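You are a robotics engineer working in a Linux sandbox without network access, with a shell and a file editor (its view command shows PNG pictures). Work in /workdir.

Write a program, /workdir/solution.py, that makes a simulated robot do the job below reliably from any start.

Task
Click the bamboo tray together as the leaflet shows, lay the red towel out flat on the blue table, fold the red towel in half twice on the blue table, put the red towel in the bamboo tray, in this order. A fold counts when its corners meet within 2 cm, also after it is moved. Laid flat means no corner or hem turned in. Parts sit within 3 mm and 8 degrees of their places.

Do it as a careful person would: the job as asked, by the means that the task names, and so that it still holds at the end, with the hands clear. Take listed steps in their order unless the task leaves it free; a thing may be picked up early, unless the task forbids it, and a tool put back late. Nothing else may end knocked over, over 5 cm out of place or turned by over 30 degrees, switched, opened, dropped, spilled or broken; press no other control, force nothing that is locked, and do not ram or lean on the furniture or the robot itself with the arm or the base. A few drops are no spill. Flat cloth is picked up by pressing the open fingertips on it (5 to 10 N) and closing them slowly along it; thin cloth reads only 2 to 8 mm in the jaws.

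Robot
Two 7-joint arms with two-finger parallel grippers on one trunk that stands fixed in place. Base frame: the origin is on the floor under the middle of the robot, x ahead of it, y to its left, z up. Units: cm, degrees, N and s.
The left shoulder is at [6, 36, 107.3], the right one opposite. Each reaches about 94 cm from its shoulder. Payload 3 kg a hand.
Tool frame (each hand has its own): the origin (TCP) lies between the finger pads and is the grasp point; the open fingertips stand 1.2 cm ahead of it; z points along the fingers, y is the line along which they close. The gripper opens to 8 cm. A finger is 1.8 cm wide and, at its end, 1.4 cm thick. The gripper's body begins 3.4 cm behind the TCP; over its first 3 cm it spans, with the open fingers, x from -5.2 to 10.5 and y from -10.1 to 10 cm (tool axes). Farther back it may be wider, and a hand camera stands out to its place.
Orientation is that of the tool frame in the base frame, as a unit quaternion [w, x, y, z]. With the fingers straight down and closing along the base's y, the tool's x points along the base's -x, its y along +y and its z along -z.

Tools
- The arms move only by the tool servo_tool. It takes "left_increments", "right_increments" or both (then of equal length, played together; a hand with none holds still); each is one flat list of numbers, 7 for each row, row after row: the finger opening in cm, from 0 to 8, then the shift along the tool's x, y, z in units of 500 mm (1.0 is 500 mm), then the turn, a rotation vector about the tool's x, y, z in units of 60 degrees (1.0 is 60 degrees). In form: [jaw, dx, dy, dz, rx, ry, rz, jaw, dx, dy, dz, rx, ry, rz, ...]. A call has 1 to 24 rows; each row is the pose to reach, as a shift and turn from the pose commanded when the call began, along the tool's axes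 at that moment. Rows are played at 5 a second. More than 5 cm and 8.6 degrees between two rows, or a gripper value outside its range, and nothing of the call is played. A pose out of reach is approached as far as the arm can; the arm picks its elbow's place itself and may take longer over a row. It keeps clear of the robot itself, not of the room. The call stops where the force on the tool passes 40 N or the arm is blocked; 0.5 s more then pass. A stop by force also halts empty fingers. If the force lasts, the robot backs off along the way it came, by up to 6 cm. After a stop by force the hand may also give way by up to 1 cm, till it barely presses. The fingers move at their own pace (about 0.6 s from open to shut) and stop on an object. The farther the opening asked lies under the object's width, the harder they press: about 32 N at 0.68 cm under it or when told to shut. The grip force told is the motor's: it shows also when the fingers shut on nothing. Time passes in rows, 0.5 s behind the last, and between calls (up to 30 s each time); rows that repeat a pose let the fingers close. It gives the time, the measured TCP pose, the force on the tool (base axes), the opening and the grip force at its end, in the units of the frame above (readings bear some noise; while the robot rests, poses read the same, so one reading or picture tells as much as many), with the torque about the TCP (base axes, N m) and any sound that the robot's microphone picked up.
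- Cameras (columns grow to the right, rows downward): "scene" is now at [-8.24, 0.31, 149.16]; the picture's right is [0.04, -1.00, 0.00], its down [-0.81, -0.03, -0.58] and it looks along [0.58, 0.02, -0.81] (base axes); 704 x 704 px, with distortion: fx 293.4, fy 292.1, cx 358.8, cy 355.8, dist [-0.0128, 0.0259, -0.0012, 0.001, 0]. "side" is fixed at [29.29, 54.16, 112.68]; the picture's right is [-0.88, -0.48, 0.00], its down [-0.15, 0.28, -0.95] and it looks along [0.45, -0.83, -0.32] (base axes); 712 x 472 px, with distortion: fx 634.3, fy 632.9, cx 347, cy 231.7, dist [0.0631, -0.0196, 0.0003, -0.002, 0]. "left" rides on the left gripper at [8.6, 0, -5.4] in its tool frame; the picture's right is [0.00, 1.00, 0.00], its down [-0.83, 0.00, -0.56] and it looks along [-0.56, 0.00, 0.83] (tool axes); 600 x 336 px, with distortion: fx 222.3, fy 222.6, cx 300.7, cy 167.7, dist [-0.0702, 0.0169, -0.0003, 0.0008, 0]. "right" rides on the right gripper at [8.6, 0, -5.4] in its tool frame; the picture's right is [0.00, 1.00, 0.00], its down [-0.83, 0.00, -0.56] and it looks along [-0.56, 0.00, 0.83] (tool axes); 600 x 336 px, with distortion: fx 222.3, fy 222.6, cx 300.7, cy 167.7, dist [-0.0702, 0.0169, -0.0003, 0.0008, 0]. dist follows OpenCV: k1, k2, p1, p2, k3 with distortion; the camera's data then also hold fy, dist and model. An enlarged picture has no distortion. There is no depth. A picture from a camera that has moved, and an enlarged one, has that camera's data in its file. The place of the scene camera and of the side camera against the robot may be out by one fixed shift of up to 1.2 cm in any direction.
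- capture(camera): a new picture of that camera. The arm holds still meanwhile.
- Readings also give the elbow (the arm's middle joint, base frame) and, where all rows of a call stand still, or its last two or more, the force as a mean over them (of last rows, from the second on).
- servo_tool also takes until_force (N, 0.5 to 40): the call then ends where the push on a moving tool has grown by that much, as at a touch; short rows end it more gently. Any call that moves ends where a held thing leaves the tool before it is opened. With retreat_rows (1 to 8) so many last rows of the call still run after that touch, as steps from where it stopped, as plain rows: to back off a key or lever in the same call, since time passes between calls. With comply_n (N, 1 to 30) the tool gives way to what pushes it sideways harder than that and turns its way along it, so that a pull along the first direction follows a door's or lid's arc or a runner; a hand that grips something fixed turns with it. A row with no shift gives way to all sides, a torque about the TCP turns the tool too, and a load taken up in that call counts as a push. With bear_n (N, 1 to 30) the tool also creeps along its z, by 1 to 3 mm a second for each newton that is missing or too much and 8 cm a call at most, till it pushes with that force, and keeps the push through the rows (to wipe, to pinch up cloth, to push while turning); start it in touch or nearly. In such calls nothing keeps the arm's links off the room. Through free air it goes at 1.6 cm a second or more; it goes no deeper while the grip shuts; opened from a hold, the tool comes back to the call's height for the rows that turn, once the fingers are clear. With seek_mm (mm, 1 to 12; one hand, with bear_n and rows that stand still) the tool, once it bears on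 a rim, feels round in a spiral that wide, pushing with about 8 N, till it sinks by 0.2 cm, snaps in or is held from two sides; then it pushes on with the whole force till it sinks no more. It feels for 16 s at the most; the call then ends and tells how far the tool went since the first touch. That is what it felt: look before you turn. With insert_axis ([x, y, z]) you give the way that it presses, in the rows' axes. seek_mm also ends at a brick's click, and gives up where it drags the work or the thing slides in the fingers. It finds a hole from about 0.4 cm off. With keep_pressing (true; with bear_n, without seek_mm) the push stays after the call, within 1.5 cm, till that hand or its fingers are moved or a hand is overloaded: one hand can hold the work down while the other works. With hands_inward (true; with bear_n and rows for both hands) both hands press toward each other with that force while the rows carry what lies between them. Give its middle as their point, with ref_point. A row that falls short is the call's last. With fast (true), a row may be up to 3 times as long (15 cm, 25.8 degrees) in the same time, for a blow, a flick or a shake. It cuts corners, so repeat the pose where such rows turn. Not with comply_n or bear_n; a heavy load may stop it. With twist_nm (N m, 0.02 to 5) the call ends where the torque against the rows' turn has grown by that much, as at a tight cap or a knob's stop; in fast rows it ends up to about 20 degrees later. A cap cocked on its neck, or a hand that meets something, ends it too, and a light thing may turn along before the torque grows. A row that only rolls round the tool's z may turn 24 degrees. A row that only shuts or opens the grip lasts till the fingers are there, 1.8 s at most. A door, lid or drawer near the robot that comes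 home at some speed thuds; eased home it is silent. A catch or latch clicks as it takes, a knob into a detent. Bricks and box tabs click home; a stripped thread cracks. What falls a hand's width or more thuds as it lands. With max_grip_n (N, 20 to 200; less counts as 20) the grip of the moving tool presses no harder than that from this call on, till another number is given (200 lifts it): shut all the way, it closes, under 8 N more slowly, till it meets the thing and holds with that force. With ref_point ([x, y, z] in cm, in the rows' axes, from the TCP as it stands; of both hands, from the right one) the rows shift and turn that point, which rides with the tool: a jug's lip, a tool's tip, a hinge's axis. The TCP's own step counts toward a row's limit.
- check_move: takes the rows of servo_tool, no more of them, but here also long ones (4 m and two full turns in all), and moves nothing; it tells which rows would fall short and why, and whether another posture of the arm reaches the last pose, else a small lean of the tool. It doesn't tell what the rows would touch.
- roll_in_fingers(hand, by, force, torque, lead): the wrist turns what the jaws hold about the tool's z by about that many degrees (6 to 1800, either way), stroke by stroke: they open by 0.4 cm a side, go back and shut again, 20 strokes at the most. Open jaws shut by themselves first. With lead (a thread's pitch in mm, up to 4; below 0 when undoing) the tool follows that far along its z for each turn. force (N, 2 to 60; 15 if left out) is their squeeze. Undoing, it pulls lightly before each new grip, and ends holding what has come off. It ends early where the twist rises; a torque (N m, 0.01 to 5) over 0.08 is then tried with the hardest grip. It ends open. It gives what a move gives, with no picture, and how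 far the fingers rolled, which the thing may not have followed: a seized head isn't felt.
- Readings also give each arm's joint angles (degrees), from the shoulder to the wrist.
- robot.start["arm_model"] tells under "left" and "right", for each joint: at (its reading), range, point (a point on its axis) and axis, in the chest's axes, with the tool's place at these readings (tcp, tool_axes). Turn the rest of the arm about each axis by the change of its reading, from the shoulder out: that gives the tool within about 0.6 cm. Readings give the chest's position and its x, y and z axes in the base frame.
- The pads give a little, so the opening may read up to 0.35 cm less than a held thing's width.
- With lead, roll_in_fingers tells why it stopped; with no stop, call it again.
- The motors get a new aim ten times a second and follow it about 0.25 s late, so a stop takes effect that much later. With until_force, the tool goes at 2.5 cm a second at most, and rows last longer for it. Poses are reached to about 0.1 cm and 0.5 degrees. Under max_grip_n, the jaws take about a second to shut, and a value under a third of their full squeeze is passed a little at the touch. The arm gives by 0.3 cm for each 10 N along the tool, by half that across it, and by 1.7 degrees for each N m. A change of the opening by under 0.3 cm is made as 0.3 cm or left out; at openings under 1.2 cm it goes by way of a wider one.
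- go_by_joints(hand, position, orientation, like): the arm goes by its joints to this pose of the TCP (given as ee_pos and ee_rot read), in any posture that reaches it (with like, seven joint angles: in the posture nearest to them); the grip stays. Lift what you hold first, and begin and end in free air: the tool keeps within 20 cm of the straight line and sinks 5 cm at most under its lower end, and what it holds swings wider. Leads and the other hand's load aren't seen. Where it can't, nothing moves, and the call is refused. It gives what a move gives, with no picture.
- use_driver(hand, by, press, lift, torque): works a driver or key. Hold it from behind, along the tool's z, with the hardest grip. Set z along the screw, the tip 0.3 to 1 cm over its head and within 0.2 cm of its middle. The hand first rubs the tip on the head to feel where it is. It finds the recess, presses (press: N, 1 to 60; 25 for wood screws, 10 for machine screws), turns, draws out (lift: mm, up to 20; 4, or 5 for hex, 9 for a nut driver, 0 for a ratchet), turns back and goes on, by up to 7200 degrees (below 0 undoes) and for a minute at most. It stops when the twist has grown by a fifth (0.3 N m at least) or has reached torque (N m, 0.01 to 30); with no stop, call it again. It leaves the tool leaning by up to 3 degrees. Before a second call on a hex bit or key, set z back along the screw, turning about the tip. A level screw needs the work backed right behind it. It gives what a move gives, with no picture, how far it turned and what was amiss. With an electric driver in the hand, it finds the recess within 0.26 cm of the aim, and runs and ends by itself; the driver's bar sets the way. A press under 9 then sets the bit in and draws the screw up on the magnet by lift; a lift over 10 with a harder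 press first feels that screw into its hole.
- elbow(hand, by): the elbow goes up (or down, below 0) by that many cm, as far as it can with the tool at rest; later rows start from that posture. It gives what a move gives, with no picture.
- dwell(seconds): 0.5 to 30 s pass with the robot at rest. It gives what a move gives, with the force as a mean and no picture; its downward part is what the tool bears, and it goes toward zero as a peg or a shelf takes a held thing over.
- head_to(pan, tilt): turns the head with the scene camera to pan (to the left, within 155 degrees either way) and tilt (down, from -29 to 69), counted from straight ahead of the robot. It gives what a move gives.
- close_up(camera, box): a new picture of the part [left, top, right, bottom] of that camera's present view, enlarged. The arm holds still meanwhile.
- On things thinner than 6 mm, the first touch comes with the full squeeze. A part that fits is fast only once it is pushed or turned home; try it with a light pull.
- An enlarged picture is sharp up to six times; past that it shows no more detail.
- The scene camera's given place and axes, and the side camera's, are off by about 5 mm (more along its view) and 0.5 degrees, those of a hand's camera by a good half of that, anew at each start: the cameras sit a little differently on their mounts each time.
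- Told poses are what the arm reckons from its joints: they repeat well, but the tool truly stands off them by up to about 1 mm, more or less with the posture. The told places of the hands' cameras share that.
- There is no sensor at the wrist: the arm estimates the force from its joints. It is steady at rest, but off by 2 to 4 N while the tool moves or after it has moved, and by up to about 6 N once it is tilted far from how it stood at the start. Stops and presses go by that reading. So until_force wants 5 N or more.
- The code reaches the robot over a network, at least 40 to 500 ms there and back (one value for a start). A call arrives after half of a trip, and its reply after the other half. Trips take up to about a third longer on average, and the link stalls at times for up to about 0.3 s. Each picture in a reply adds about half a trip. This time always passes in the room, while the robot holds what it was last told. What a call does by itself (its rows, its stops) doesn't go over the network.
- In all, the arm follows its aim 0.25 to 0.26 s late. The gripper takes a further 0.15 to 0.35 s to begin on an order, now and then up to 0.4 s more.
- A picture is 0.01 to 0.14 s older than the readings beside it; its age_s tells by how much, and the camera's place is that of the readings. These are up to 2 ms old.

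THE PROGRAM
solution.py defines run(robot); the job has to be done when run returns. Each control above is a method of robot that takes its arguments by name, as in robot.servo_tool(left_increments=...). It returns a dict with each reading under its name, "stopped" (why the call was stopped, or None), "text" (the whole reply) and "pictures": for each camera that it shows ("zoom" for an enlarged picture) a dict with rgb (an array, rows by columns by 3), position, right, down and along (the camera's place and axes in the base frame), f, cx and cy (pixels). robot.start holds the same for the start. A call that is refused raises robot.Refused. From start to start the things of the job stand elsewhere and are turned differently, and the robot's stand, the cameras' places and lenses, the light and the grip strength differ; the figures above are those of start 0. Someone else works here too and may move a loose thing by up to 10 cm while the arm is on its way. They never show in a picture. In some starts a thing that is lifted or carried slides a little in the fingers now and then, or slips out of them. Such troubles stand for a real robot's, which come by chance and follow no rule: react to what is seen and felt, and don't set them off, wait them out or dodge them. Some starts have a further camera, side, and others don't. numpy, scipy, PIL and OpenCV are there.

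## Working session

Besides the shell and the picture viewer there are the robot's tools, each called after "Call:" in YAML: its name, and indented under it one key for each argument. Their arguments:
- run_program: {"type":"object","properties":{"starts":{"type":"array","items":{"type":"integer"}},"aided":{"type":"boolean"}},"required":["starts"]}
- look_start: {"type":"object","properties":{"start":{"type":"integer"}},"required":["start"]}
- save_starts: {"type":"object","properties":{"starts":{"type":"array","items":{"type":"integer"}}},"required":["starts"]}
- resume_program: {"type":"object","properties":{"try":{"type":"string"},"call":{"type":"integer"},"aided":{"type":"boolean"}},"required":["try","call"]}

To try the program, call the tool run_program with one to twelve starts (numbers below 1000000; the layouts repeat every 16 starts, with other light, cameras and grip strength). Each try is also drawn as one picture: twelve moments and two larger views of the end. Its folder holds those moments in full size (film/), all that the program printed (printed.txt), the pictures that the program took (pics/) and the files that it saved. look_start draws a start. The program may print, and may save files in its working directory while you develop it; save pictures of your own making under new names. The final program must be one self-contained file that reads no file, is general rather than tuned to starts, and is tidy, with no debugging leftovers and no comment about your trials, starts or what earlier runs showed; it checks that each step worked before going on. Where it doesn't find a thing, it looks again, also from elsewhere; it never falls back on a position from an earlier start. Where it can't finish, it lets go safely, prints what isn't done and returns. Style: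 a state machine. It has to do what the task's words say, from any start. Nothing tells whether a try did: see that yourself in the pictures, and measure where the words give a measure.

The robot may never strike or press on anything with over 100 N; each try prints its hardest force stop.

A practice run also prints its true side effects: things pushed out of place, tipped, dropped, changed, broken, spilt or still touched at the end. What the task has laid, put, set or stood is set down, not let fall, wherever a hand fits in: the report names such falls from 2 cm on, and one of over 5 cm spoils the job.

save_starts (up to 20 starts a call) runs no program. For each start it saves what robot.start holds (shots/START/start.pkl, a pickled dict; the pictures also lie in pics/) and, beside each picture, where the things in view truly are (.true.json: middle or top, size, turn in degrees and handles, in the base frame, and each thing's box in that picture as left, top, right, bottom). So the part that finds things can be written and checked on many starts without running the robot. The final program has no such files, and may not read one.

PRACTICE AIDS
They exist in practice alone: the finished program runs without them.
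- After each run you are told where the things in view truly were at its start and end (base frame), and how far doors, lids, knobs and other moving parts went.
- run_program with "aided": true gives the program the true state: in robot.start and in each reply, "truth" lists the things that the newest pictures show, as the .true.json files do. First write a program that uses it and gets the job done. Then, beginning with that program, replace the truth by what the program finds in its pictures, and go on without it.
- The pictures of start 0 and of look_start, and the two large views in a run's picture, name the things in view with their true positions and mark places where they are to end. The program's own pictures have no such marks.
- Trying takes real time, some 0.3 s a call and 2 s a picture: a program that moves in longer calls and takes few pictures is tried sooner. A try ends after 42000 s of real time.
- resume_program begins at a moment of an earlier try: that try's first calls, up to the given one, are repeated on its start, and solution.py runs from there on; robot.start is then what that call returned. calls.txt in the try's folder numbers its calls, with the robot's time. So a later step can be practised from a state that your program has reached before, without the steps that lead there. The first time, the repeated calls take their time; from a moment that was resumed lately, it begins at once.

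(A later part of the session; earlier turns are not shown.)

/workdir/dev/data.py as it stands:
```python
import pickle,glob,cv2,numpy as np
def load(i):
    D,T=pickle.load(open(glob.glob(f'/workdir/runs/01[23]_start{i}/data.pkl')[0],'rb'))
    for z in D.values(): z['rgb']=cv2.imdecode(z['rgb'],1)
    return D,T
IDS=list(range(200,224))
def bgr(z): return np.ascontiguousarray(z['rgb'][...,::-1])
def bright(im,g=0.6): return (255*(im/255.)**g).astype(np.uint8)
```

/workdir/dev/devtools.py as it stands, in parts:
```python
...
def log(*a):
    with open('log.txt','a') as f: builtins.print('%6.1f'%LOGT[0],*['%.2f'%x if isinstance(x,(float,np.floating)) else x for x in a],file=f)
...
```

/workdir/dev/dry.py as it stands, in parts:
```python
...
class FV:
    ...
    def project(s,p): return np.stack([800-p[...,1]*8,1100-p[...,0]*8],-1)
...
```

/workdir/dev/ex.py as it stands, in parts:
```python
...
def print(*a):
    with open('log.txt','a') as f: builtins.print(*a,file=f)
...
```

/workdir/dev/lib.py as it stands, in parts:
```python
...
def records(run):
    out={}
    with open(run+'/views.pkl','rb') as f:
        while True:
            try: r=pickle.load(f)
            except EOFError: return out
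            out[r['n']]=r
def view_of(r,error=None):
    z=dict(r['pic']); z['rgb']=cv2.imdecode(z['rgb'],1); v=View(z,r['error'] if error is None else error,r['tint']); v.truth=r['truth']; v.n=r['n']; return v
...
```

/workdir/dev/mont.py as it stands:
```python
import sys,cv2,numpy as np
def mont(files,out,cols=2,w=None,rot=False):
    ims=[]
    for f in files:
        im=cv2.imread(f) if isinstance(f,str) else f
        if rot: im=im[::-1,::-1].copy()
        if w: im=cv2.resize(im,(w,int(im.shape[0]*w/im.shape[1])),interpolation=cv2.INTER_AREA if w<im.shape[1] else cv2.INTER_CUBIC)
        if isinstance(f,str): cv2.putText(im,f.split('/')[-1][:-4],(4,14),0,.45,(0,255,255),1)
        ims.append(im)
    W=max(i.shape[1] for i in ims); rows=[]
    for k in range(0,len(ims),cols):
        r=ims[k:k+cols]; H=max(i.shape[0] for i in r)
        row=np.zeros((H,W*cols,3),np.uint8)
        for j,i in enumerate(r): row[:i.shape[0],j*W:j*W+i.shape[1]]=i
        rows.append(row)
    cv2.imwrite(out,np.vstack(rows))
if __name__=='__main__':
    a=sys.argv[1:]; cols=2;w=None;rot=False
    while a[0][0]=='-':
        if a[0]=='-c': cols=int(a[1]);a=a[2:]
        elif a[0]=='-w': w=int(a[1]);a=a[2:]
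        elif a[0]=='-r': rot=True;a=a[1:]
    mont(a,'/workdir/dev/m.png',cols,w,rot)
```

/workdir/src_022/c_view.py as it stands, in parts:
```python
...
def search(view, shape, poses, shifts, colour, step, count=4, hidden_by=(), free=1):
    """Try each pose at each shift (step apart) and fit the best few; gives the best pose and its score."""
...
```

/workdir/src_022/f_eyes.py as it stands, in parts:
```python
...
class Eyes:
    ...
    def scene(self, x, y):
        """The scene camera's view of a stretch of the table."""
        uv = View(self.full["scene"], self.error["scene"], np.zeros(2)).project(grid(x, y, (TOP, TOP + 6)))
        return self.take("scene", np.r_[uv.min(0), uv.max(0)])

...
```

```bash
cd /workdir; cut -c8-170 runs/025_start6/log.txt | sed 's/the arm would meet the other arm/MEET/g'
```

```text
s1 out y-8 side0 air0 left row 13  MEET 7.7 | right row 8  MEET 0.6
s1 out y-8 side15 air0 ok
s1 out y-8 side15 air25 ok
s1 out y-8 side15 air50 ok
s1 out y2 side0 air0 left row 11, 12  joint 1 at its end  8.6
s1 out y2 side15 air0 ok
s1 out y2 side15 air25 ok
s1 out y2 side15 air50 ok
s1 out y12 side0 air0 left row 11, 12  joint 1 at its end  8.6
s1 out y12 side15 air0 ok
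s1 out y12 side15 air25 ok
s1 out y12 side15 air50 ok
s1 out y24 side0 air0 left row 10, 11, 12  MEET 3.9 | right row 9, 10  MEET 18.5
s1 out y24 side15 air0 ok
s1 out y24 side15 air25 ok
s1 out y24 side15 air50 ok
s1 robot y-8 side0 air0 right row 9  MEET 1.5
s1 robot y-8 side15 air0 right row 9  MEET 1.5
s1 robot y-8 side15 air25 ok
s1 robot y-8 side15 air50 ok
s1 robot y2 side0 air0 left row 11, 12  joint 1 at its end  8.3
s1 robot y2 side15 air0 left row 11, 12  joint 1 at its end  8.2
s1 robot y2 side15 air25 ok
s1 robot y2 side15 air50 ok
s1 robot y12 side0 air0 left row 11, 12  joint 1 at its end  8.3
s1 robot y12 side15 air0 left row 11, 12  joint 1 at its end  8.3
s1 robot y12 side15 air25 ok
s1 robot y12 side15 air50 ok
s1 robot y24 side0 air0 left row 11, 12  joint 1 at its end  8.3
s1 robot y24 side15 air0 left row 11, 12  joint 1 at its end  8.3
s1 robot y24 side15 air25 ok
s1 robot y24 side15 air50 ok
s-1 out y-8 side0 air0 left row 7, 8, 9, 13, 14, 15  MEET 2.4 | right row 8  MEET 2.5
s-1 out y-8 side15 air0 left row 7, 12, 13, 14, 15  MEET 2.0
s-1 out y-8 side15 air25 left row 7, 13, 14, 15  MEET 2.0
s-1 out y-8 side15 air50 ok
s-1 out y2 side0 air0 right row 11, 12  joint 1 at its end  8.6
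s-1 out y2 side15 air0 left row 8, 9, 10, 11, 12, 13, 14  MEET 14.8
s-1 out y2 side15 air25 left row 8, 9, 10, 13, 14, 15  MEET 14.7
s-1 out y2 side15 air50 ok
s-1 out y12 side0 air0 left row 7, 8, 9, 10, 12, 13, 14, 15, 16  MEET 4.9
s-1 out y12 side15 air0 left row 9, 10, 12, 13, 14  MEET 20.5
s-1 out y12 side15 air25 left row 9, 10  MEET 18.1
s-1 out y12 side15 air50 ok
s-1 out y24 side0 air0 left row 7, 8, 9, 10, 12, 13, 14, 15, 16  MEET 0.4 | right row 10  MEET 3.9
s-1 out y24 side15 air0 left row 8, 9, 10, 12, 13, 14  MEET 20.7
s-1 out y24 side15 air25 left row 9, 10  MEET 17.9
s-1 out y24 side15 air50 ok
s-1 robot y-8 side0 air0 left row 9, 12, 14, 15, 16  MEET 10.3
s-1 robot y-8 side15 air0 left row 9, 12  MEET 7.4
s-1 robot y-8 side15 air25 left row 9  MEET 6.2
s-1 robot y-8 side15 air50 ok
s-1 robot y2 side0 air0 left row 9, 12, 14, 15, 16  MEET 8.9
s-1 robot y2 side15 air0 left row 9, 12  MEET 6.5
s-1 robot y2 side15 air25 left row 9  MEET 5.4
s-1 robot y2 side15 air50 ok
s-1 robot y12 side0 air0 left row 7, 8, 9, 10, 12, 13, 14, 15, 16  MEET 4.9
s-1 robot y12 side15 air0 left row 9, 12  MEET 5.6
s-1 robot y12 side15 air25 left row 9, 12  MEET 5.7
s-1 robot y12 side15 air50 ok
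s-1 robot y24 side0 air0 left row 7, 8, 9, 10, 11, 14, 15  MEET 0.5 | right row 10, 11  MEET 3.9
s-1 robot y24 side15 air0 right row 11, 12  joint 1 at its end  8.6
s-1 robot y24 side15 air25 left row 9, 12  MEET 5.8
s-1 robot y24 side15 air50 ok
END
```

```bash
cd /workdir/dev; python3 - <<'E'
import json,glob
for s in range(16):
    f=sorted(glob.glob(f'/workdir/shots/{s}/pics/*scene.true.json'))[0]; T=json.load(open(f)); T=T if isinstance(T,list) else T.get('things',T)
    d={t['name']+str('top' in t):t for t in T}
    tb=[t for t in T if t['name']=='blue table'][0]; c=tb.get('top') or tb.get('centre'); fr=c[0]-36.2; m=.73*fr-21
    lf=[t for t in T if t['name']=='leaflet'][0]; tw=[t for t in T if t['name']=='red towel'][0]
    print(s,'front %.1f ty %.0f edges %.0f %.0f m %.1f tray %.1f'%(fr,c[1],c[1]-65.2,c[1]+65.2,m,max(c[1]-47.2,m-56)),'leaflet %.0f %.0f'%(lf['centre'][0]-7.7-fr,lf['centre'][1]),lf['yaw'],'towel',[[round(x) for x in p[:2]] for p in tw['own_corners']],tw['lies_open'])
E
sed -n 25,46p ../src/g_place.py; sed -n 108,141p ../src/g_place.py
```

```text
    @property
    def front(self):
        return self.table[0, 3]

    def bare(self, points, margin):
        """Which points lie on the table, in front of the leaflet or beside it."""
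        local = carry(inverse(self.leaflet), points)
        return on_table(self.table, points, margin) & ((local[..., 0] < -margin) | (np.abs(local[..., 1]) > 23 + margin))

    def seated_parts(self):
        return [(SHAPES[SITES[k][0]], self.tray @ SITES[k][1]) for k in self.seated]

    def surroundings(self, loose):
        return [(BEHIND_LEAFLET, self.leaflet)] + [(SHAPES[kind], pose) for kind, pose in loose]

    def obstacles(self):
        """All that a hand must keep clear of, but for the next part."""
        return self.surroundings(self.loose[1:]) + [(TRAY_WALLS, self.tray)] + self.seated_parts()

    def own_hand(self):
        return Shape(fingers(self.arms.width("right")), pitch=2), self.arms.pose("right")

    def way_is_clear(self, goal):
        way = np.r_[spot(goal)[:2] - spot(self.tray)[:2], wrap(bearing(goal[:3, 0]) - bearing(self.tray[:3, 0]))]
        others = self.surroundings(self.loose)
        least = min(1.5, gap(TRAY, self.tray, others) - 0.1)
        return all(gap(TRAY, slid(self.tray, way * share), others) > least for share in np.linspace(0.1, 1, 10))

    def slide_tray(self, goal):
        """Take the tray by a side (its rail, once that is on) and slide it to a pose."""
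        arms = self.arms
        grips = [shift(*spot(SITES[k][1])) @ hand_at((0, 0, 3.0 if k in self.seated else -0.2), heading)
                 for k in (2, 3) for heading in (0, 180)]
        swing = wrap(bearing(goal[:3, 0]) - bearing(self.tray[:3, 0]))
        others = self.surroundings(self.loose)

        def cost(grip):
            wound = abs(winding("right", goal @ grip) - winding("right", self.tray @ grip) - swing) > 120
            return 9 * wound + sum(strain("right", tray @ grip) + max(0, 1 - gap(hand_shape(4), tray @ grip, others))
                                   for tray in (self.tray, goal))

        grip = min(grips, key=cost)
        arms.travel({"right": raised(self.tray @ grip, 14)}, jaw=4.5)
        self.tray = self.tray_in(self.eyes.hand("right"), [self.own_hand(), *self.seated_parts()])
        arms.move("right", raised(self.tray @ grip, 3))
        if not arms.move("right", self.tray @ grip, step=1.5, until_force=10):
            raise Trouble("the hand does not get down to the tray")
        arms.grip(["right"], 0)
        if abs(arms.width("right") - 1.4) > 0.35:
            raise Trouble("the tray is not in the fingers")
        way = np.r_[spot(goal)[:2] - spot(self.tray)[:2], wrap(bearing(goal[:3, 0]) - bearing(self.tray[:3, 0]))]
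        arms.move("right", *(slid(self.tray, way * share) @ grip for share in np.linspace(0.1, 1, 10)), step=2)
        self.tray = slid(self.tray, way)
        arms.grip(["right"], 4.5)
        arms.rise(["right"], 14)
        self.tray = self.tray_in(self.eyes.hand("right"), [self.own_hand(), *self.seated_parts()])Traceback (most recent call last):
  File "<stdin>", line 6, in <module>
IndexError: list index out of range
```

```bash
cd /workdir/dev; python3 - <<'E'
import json,glob
for s in range(16):
    f=sorted(glob.glob(f'/workdir/shots/{s}/pics/*.true.json')); T=[]
    for g in f:
        t=json.load(open(g)); T+=t if isinstance(t,list) else t.get('things',t)
    try:
        tb=[t for t in T if t['name']=='blue table'][0]; c=tb.get('top') or tb.get('centre'); fr=c[0]-36.2; m=.73*fr-21
        lf=[t for t in T if t['name']=='leaflet'][0]; tw=[t for t in T if t['name']=='red towel'][0]
        print(s,'front %.1f edges %.0f %.0f m %.1f tray %.1f'%(fr,c[1]-65.2,c[1]+65.2,m,max(c[1]-47.2,m-56)),'leaflet %.0f %.0f'%(lf['centre'][0]-7.7-fr,lf['centre'][1]),lf['yaw'],'towel',[[round(x) for x in p[:2]] for p in tw['own_corners']],tw['lies_open'])
    except Exception as e: print(s,e,[t['name'] for t in T][:8])
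E
grep -h ' tray \[' ../runs/024_start*/log.txt | awk '/True/' | cut -c8-100 | sort | uniq | head -30
```

```text
0 list index out of range ['bamboo tray', 'back board', 'name block', 'black side rail', 'black side rail', 'red towel', 'blue table', 'bamboo tray']
1 list index out of range ['bamboo tray', 'back board', 'name block', 'black side rail', 'black side rail', 'red towel', 'blue table', 'bamboo tray']
2 front 40.3 edges -65 65 m 8.4 tray -47.2 leaflet 53 -1 -90.0 towel [[46, -1], [81, -1], [81, 49], [46, 49]] 1.0
3 list index out of range ['bamboo tray', 'back board', 'name block', 'black side rail', 'red towel', 'blue table', 'bamboo tray', 'bamboo tray']
4 front 35.3 edges -65 65 m 4.8 tray -47.2 leaflet 49 1 -95.0 towel [[50, 30], [51, 10], [70, 13], [70, 27]] 0.23
5 front 35.3 edges -65 65 m 4.8 tray -47.2 leaflet 48 1 -85.0 towel [[48, -5], [81, 5], [68, 53], [34, 43]] 1.0
6 front 40.3 edges -70 60 m 8.4 tray -47.6 leaflet 45 2 -83.0 towel [[55, 25], [56, 5], [75, 8], [75, 22]] 0.23
7 front 35.3 edges -70 60 m 4.8 tray -51.2 leaflet 47 -12 -82.0 towel [[50, 25], [51, 5], [70, 8], [70, 22]] 0.23
8 list index out of range ['bamboo tray', 'back board', 'name block', 'black side rail', 'black side rail', 'red towel', 'blue table', 'bamboo tray']
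9 front 40.3 edges -60 70 m 8.4 tray -42.2 leaflet 43 11 -93.0 towel [[55, 35], [56, 15], [75, 18], [75, 32]] 0.23
10 list index out of range ['bamboo tray', 'back board', 'name block', 'black side rail', 'black side rail', 'red towel', 'bamboo tray', 'bamboo tray']
11 list index out of range ['bamboo tray', 'back board', 'name block', 'black side rail', 'black side rail', 'red towel', 'blue table', 'bamboo tray']
12 list index out of range ['bamboo tray', 'back board', 'name block', 'black side rail', 'black side rail', 'red towel', 'blue table', 'bamboo tray']
13 front 40.3 edges -60 70 m 8.4 tray -42.2 leaflet 42 9 -91.0 towel [[55, 35], [56, 15], [75, 18], [75, 32]] 0.23
14 front 45.3 edges -70 60 m 12.1 tray -43.9 leaflet 47 -1 -91.0 towel [[42, 3], [71, -11], [92, 34], [60, 49]] 1.0
15 front 40.3 edges -80 50 m 8.4 tray -47.6 leaflet 49 -11 -89.0 towel [[55, 15], [56, -5], [75, -2], [75, 12]] 0.23
  tray [ 44.92 -33.8   74.  ] 90.16 goal [ 44.91 -33.88  74.  ] True
  tray [ 49.69 -51.13  74.  ] 89.64 goal [ 49.91 -51.15  74.  ] True
  tray [ 49.79 -47.12  74.  ] 90.32 goal [ 49.83 -47.22  74.  ] True
  tray [ 50.01 -50.88  74.  ] 90.61 goal [ 49.95 -51.12  74.  ] True
  tray [ 53.72 -41.95  74.  ] 89.33 goal [ 54.81 -42.05  74.  ] True
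  tray [ 54.59 -41.89  74.  ] 90.03 goal [ 54.79 -42.04  74.  ] True
  tray [ 54.64 -25.31  74.  ] 89.51 goal [ 54.74 -25.27  74.  ] True
  tray [ 54.87 -25.94  74.  ] 89.37 goal [ 54.89 -25.88  74.  ] True
  tray [ 54.89 -47.48  74.  ] -89.92 goal [ 54.93 -47.48  74.  ] True
  tray [ 54.92 -25.88  74.  ] 89.19 goal [ 54.84 -25.74  74.  ] True
  tray [ 54.97 -46.81  74.  ] -90.90 goal [ 54.96 -47.14  74.  ] True
```

```bash
cd /workdir/dev; grep -A400 'CLOTH begins' ../runs/024_start246/log.txt | grep -E 'seen|peek' | sed -n 8,18p | cut -c1-230 | sed 's/.*true//; s/.*)\]//'; python3 - <<'E'
from lib import *
ims=[]
R=records('/workdir/runs/024_start246')
for n,k in [(52,3),(53,3),(56,3),(59,3),(61,3)]:
    r=R[n]; v=view_of(r)
    C=np.array([t for t in r['truth'] if t['name']=='red towel'][0]['own_corners'])
    uv=v.project(C); c=uv[k]; im=bright(cv2.imdecode(r['pic']['rgb'],1)[...,::-1],.7).copy()
    x0,y0=max(0,int(c[0]-35)),max(0,int(c[1]-35)); im=cv2.resize(im[y0:y0+70,x0:x0+70],None,fx=6,fy=6,interpolation=cv2.INTER_CUBIC)
    for j,p in enumerate(uv): q=((p-[x0,y0]+.5)*6).astype(int); cv2.circle(im,tuple(map(int,q)),3,(255,255,0),-1); cv2.putText(im,str(j),tuple(map(int,q+[-22,0])),0,.6,(0,0,255),2)
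    ims.append(im)
mont(ims,'m.png',5,400)
E
```

```text
 [76.9, 27.6, 74.1, 70.1, -6.6, 74.1, 47.7, -0.2, 74.2, 42.3, 29.0, 74.6] 77.60 0.70
 [76.9, 27.6, 74.1, 70.1, -6.6, 74.1, 46.6, -0.6, 74.2, 42.7, 31.6, 74.3] 76.80 0.73
 [77.8, -9.9, 74.1, 43.2, -7.8, 74.1, 44.3, 31.4, 74.3, 74.6, 38.7, 75.3] 76.40 0.92
 [76.6, -9.1, 74.1, 41.7, -8.7, 74.1, 43.6, 33.6, 74.9, 74.9, 38.8, 75.3] 76.30 0.96
 [78.3, -9.2, 74.1, 43.3, -9.5, 74.1, 42.2, 39.7, 74.3, 76.5, 39.1, 75.3] 75.30 1.00
 [78.6, -7.1, 74.1, 43.6, -7.4, 74.1, 42.7, 37.8, 74.4, 77.1, 37.0, 75.3] 75.80 0.92
 [79.8, 17.8, 74.1, 44.5, 19.0, 74.1, 43.6, 18.8, 74.6, 77.9, 17.8, 75.5] 76.20 0.51 GAPS [35.3, 36.2, 1.0, 2.4, 33.5, 34.3]
 [79.8, 17.8, 74.1, 44.6, 19.0, 74.1, 43.6, 18.8, 74.7, 77.9, 17.8, 75.5] 75.80 0.52 GAPS [35.2, 36.2, 1.2, 2.4, 33.4, 34.3]
 [75.2, 18.4, 74.1, 39.9, 18.9, 74.0, 38.9, 18.6, 74.6, 73.3, 18.3, 75.5] 75.80 0.53 GAPS [35.3, 36.3, 1.2, 2.4, 33.4, 34.4]
 [74.6, 18.4, 74.1, 39.9, 18.6, 75.3, 38.8, 18.1, 76.5, 72.7, 18.4, 75.5] 76.50 0.52 GAPS [34.7, 35.9, 1.7, 2.4, 32.8, 33.9]
 [41.4, 18.0, 74.9, 45.4, 19.2, 76.3, 44.4, 18.7, 77.7, 43.1, 19.1, 74.1] 77.70 0.28 GAPS [4.4, 4.2, 1.8, 2.2, 3.2, 3.8]
```

View /workdir/dev/m.png

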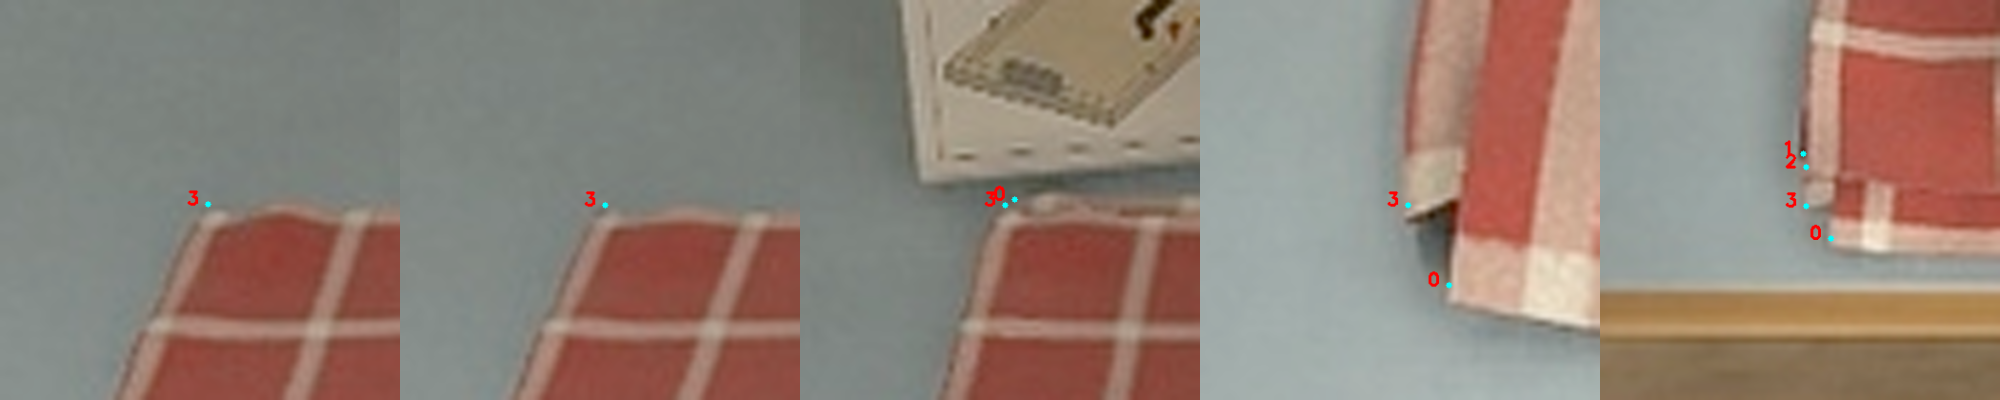

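```bash
cd /workdir/dev; python3 - <<'E'
import glob,re,numpy as np
for d in sorted(glob.glob('/workdir/runs/02[124]_start*')):
    out=[]
    for m in open(d+'/log.txt'):
        q=re.search(r' seen .*true \[((?:-?[\d.]+, ){11}-?[\d.]+)\] (\S+) (\S+)',m)
        if q and float(q[3])>=.94:
            C=np.array(eval(q[1])).reshape(4,3); out.append(''.join('%x'%min(15,max(0,round((z-74.1)*10))) for z in C[:,2]))
    if out: print(d[14:],*out)
E
```

```text
021_start12 0000 0000 0000
021_start14 0000 0000 0000
021_start5 fb00 0f00 0800 0600
022_start0 0f00 0000 0000
022_start1 0000
022_start4 0200 0200 0100
022_start5 fb00 0f00 0000
022_start7 0400 0000
022_start8 0000 0000 0100 0100 0100 0100 0100 0100 0400 0300 0300 0300 0300 0300 0300 0100
022_start9 0000 0000 0100
024_start241 0000
024_start242 0000
024_start243 0300 0000 0100 0100
024_start244 0000
024_start246 008c 002c
024_start248 100f
024_start250 0007
```

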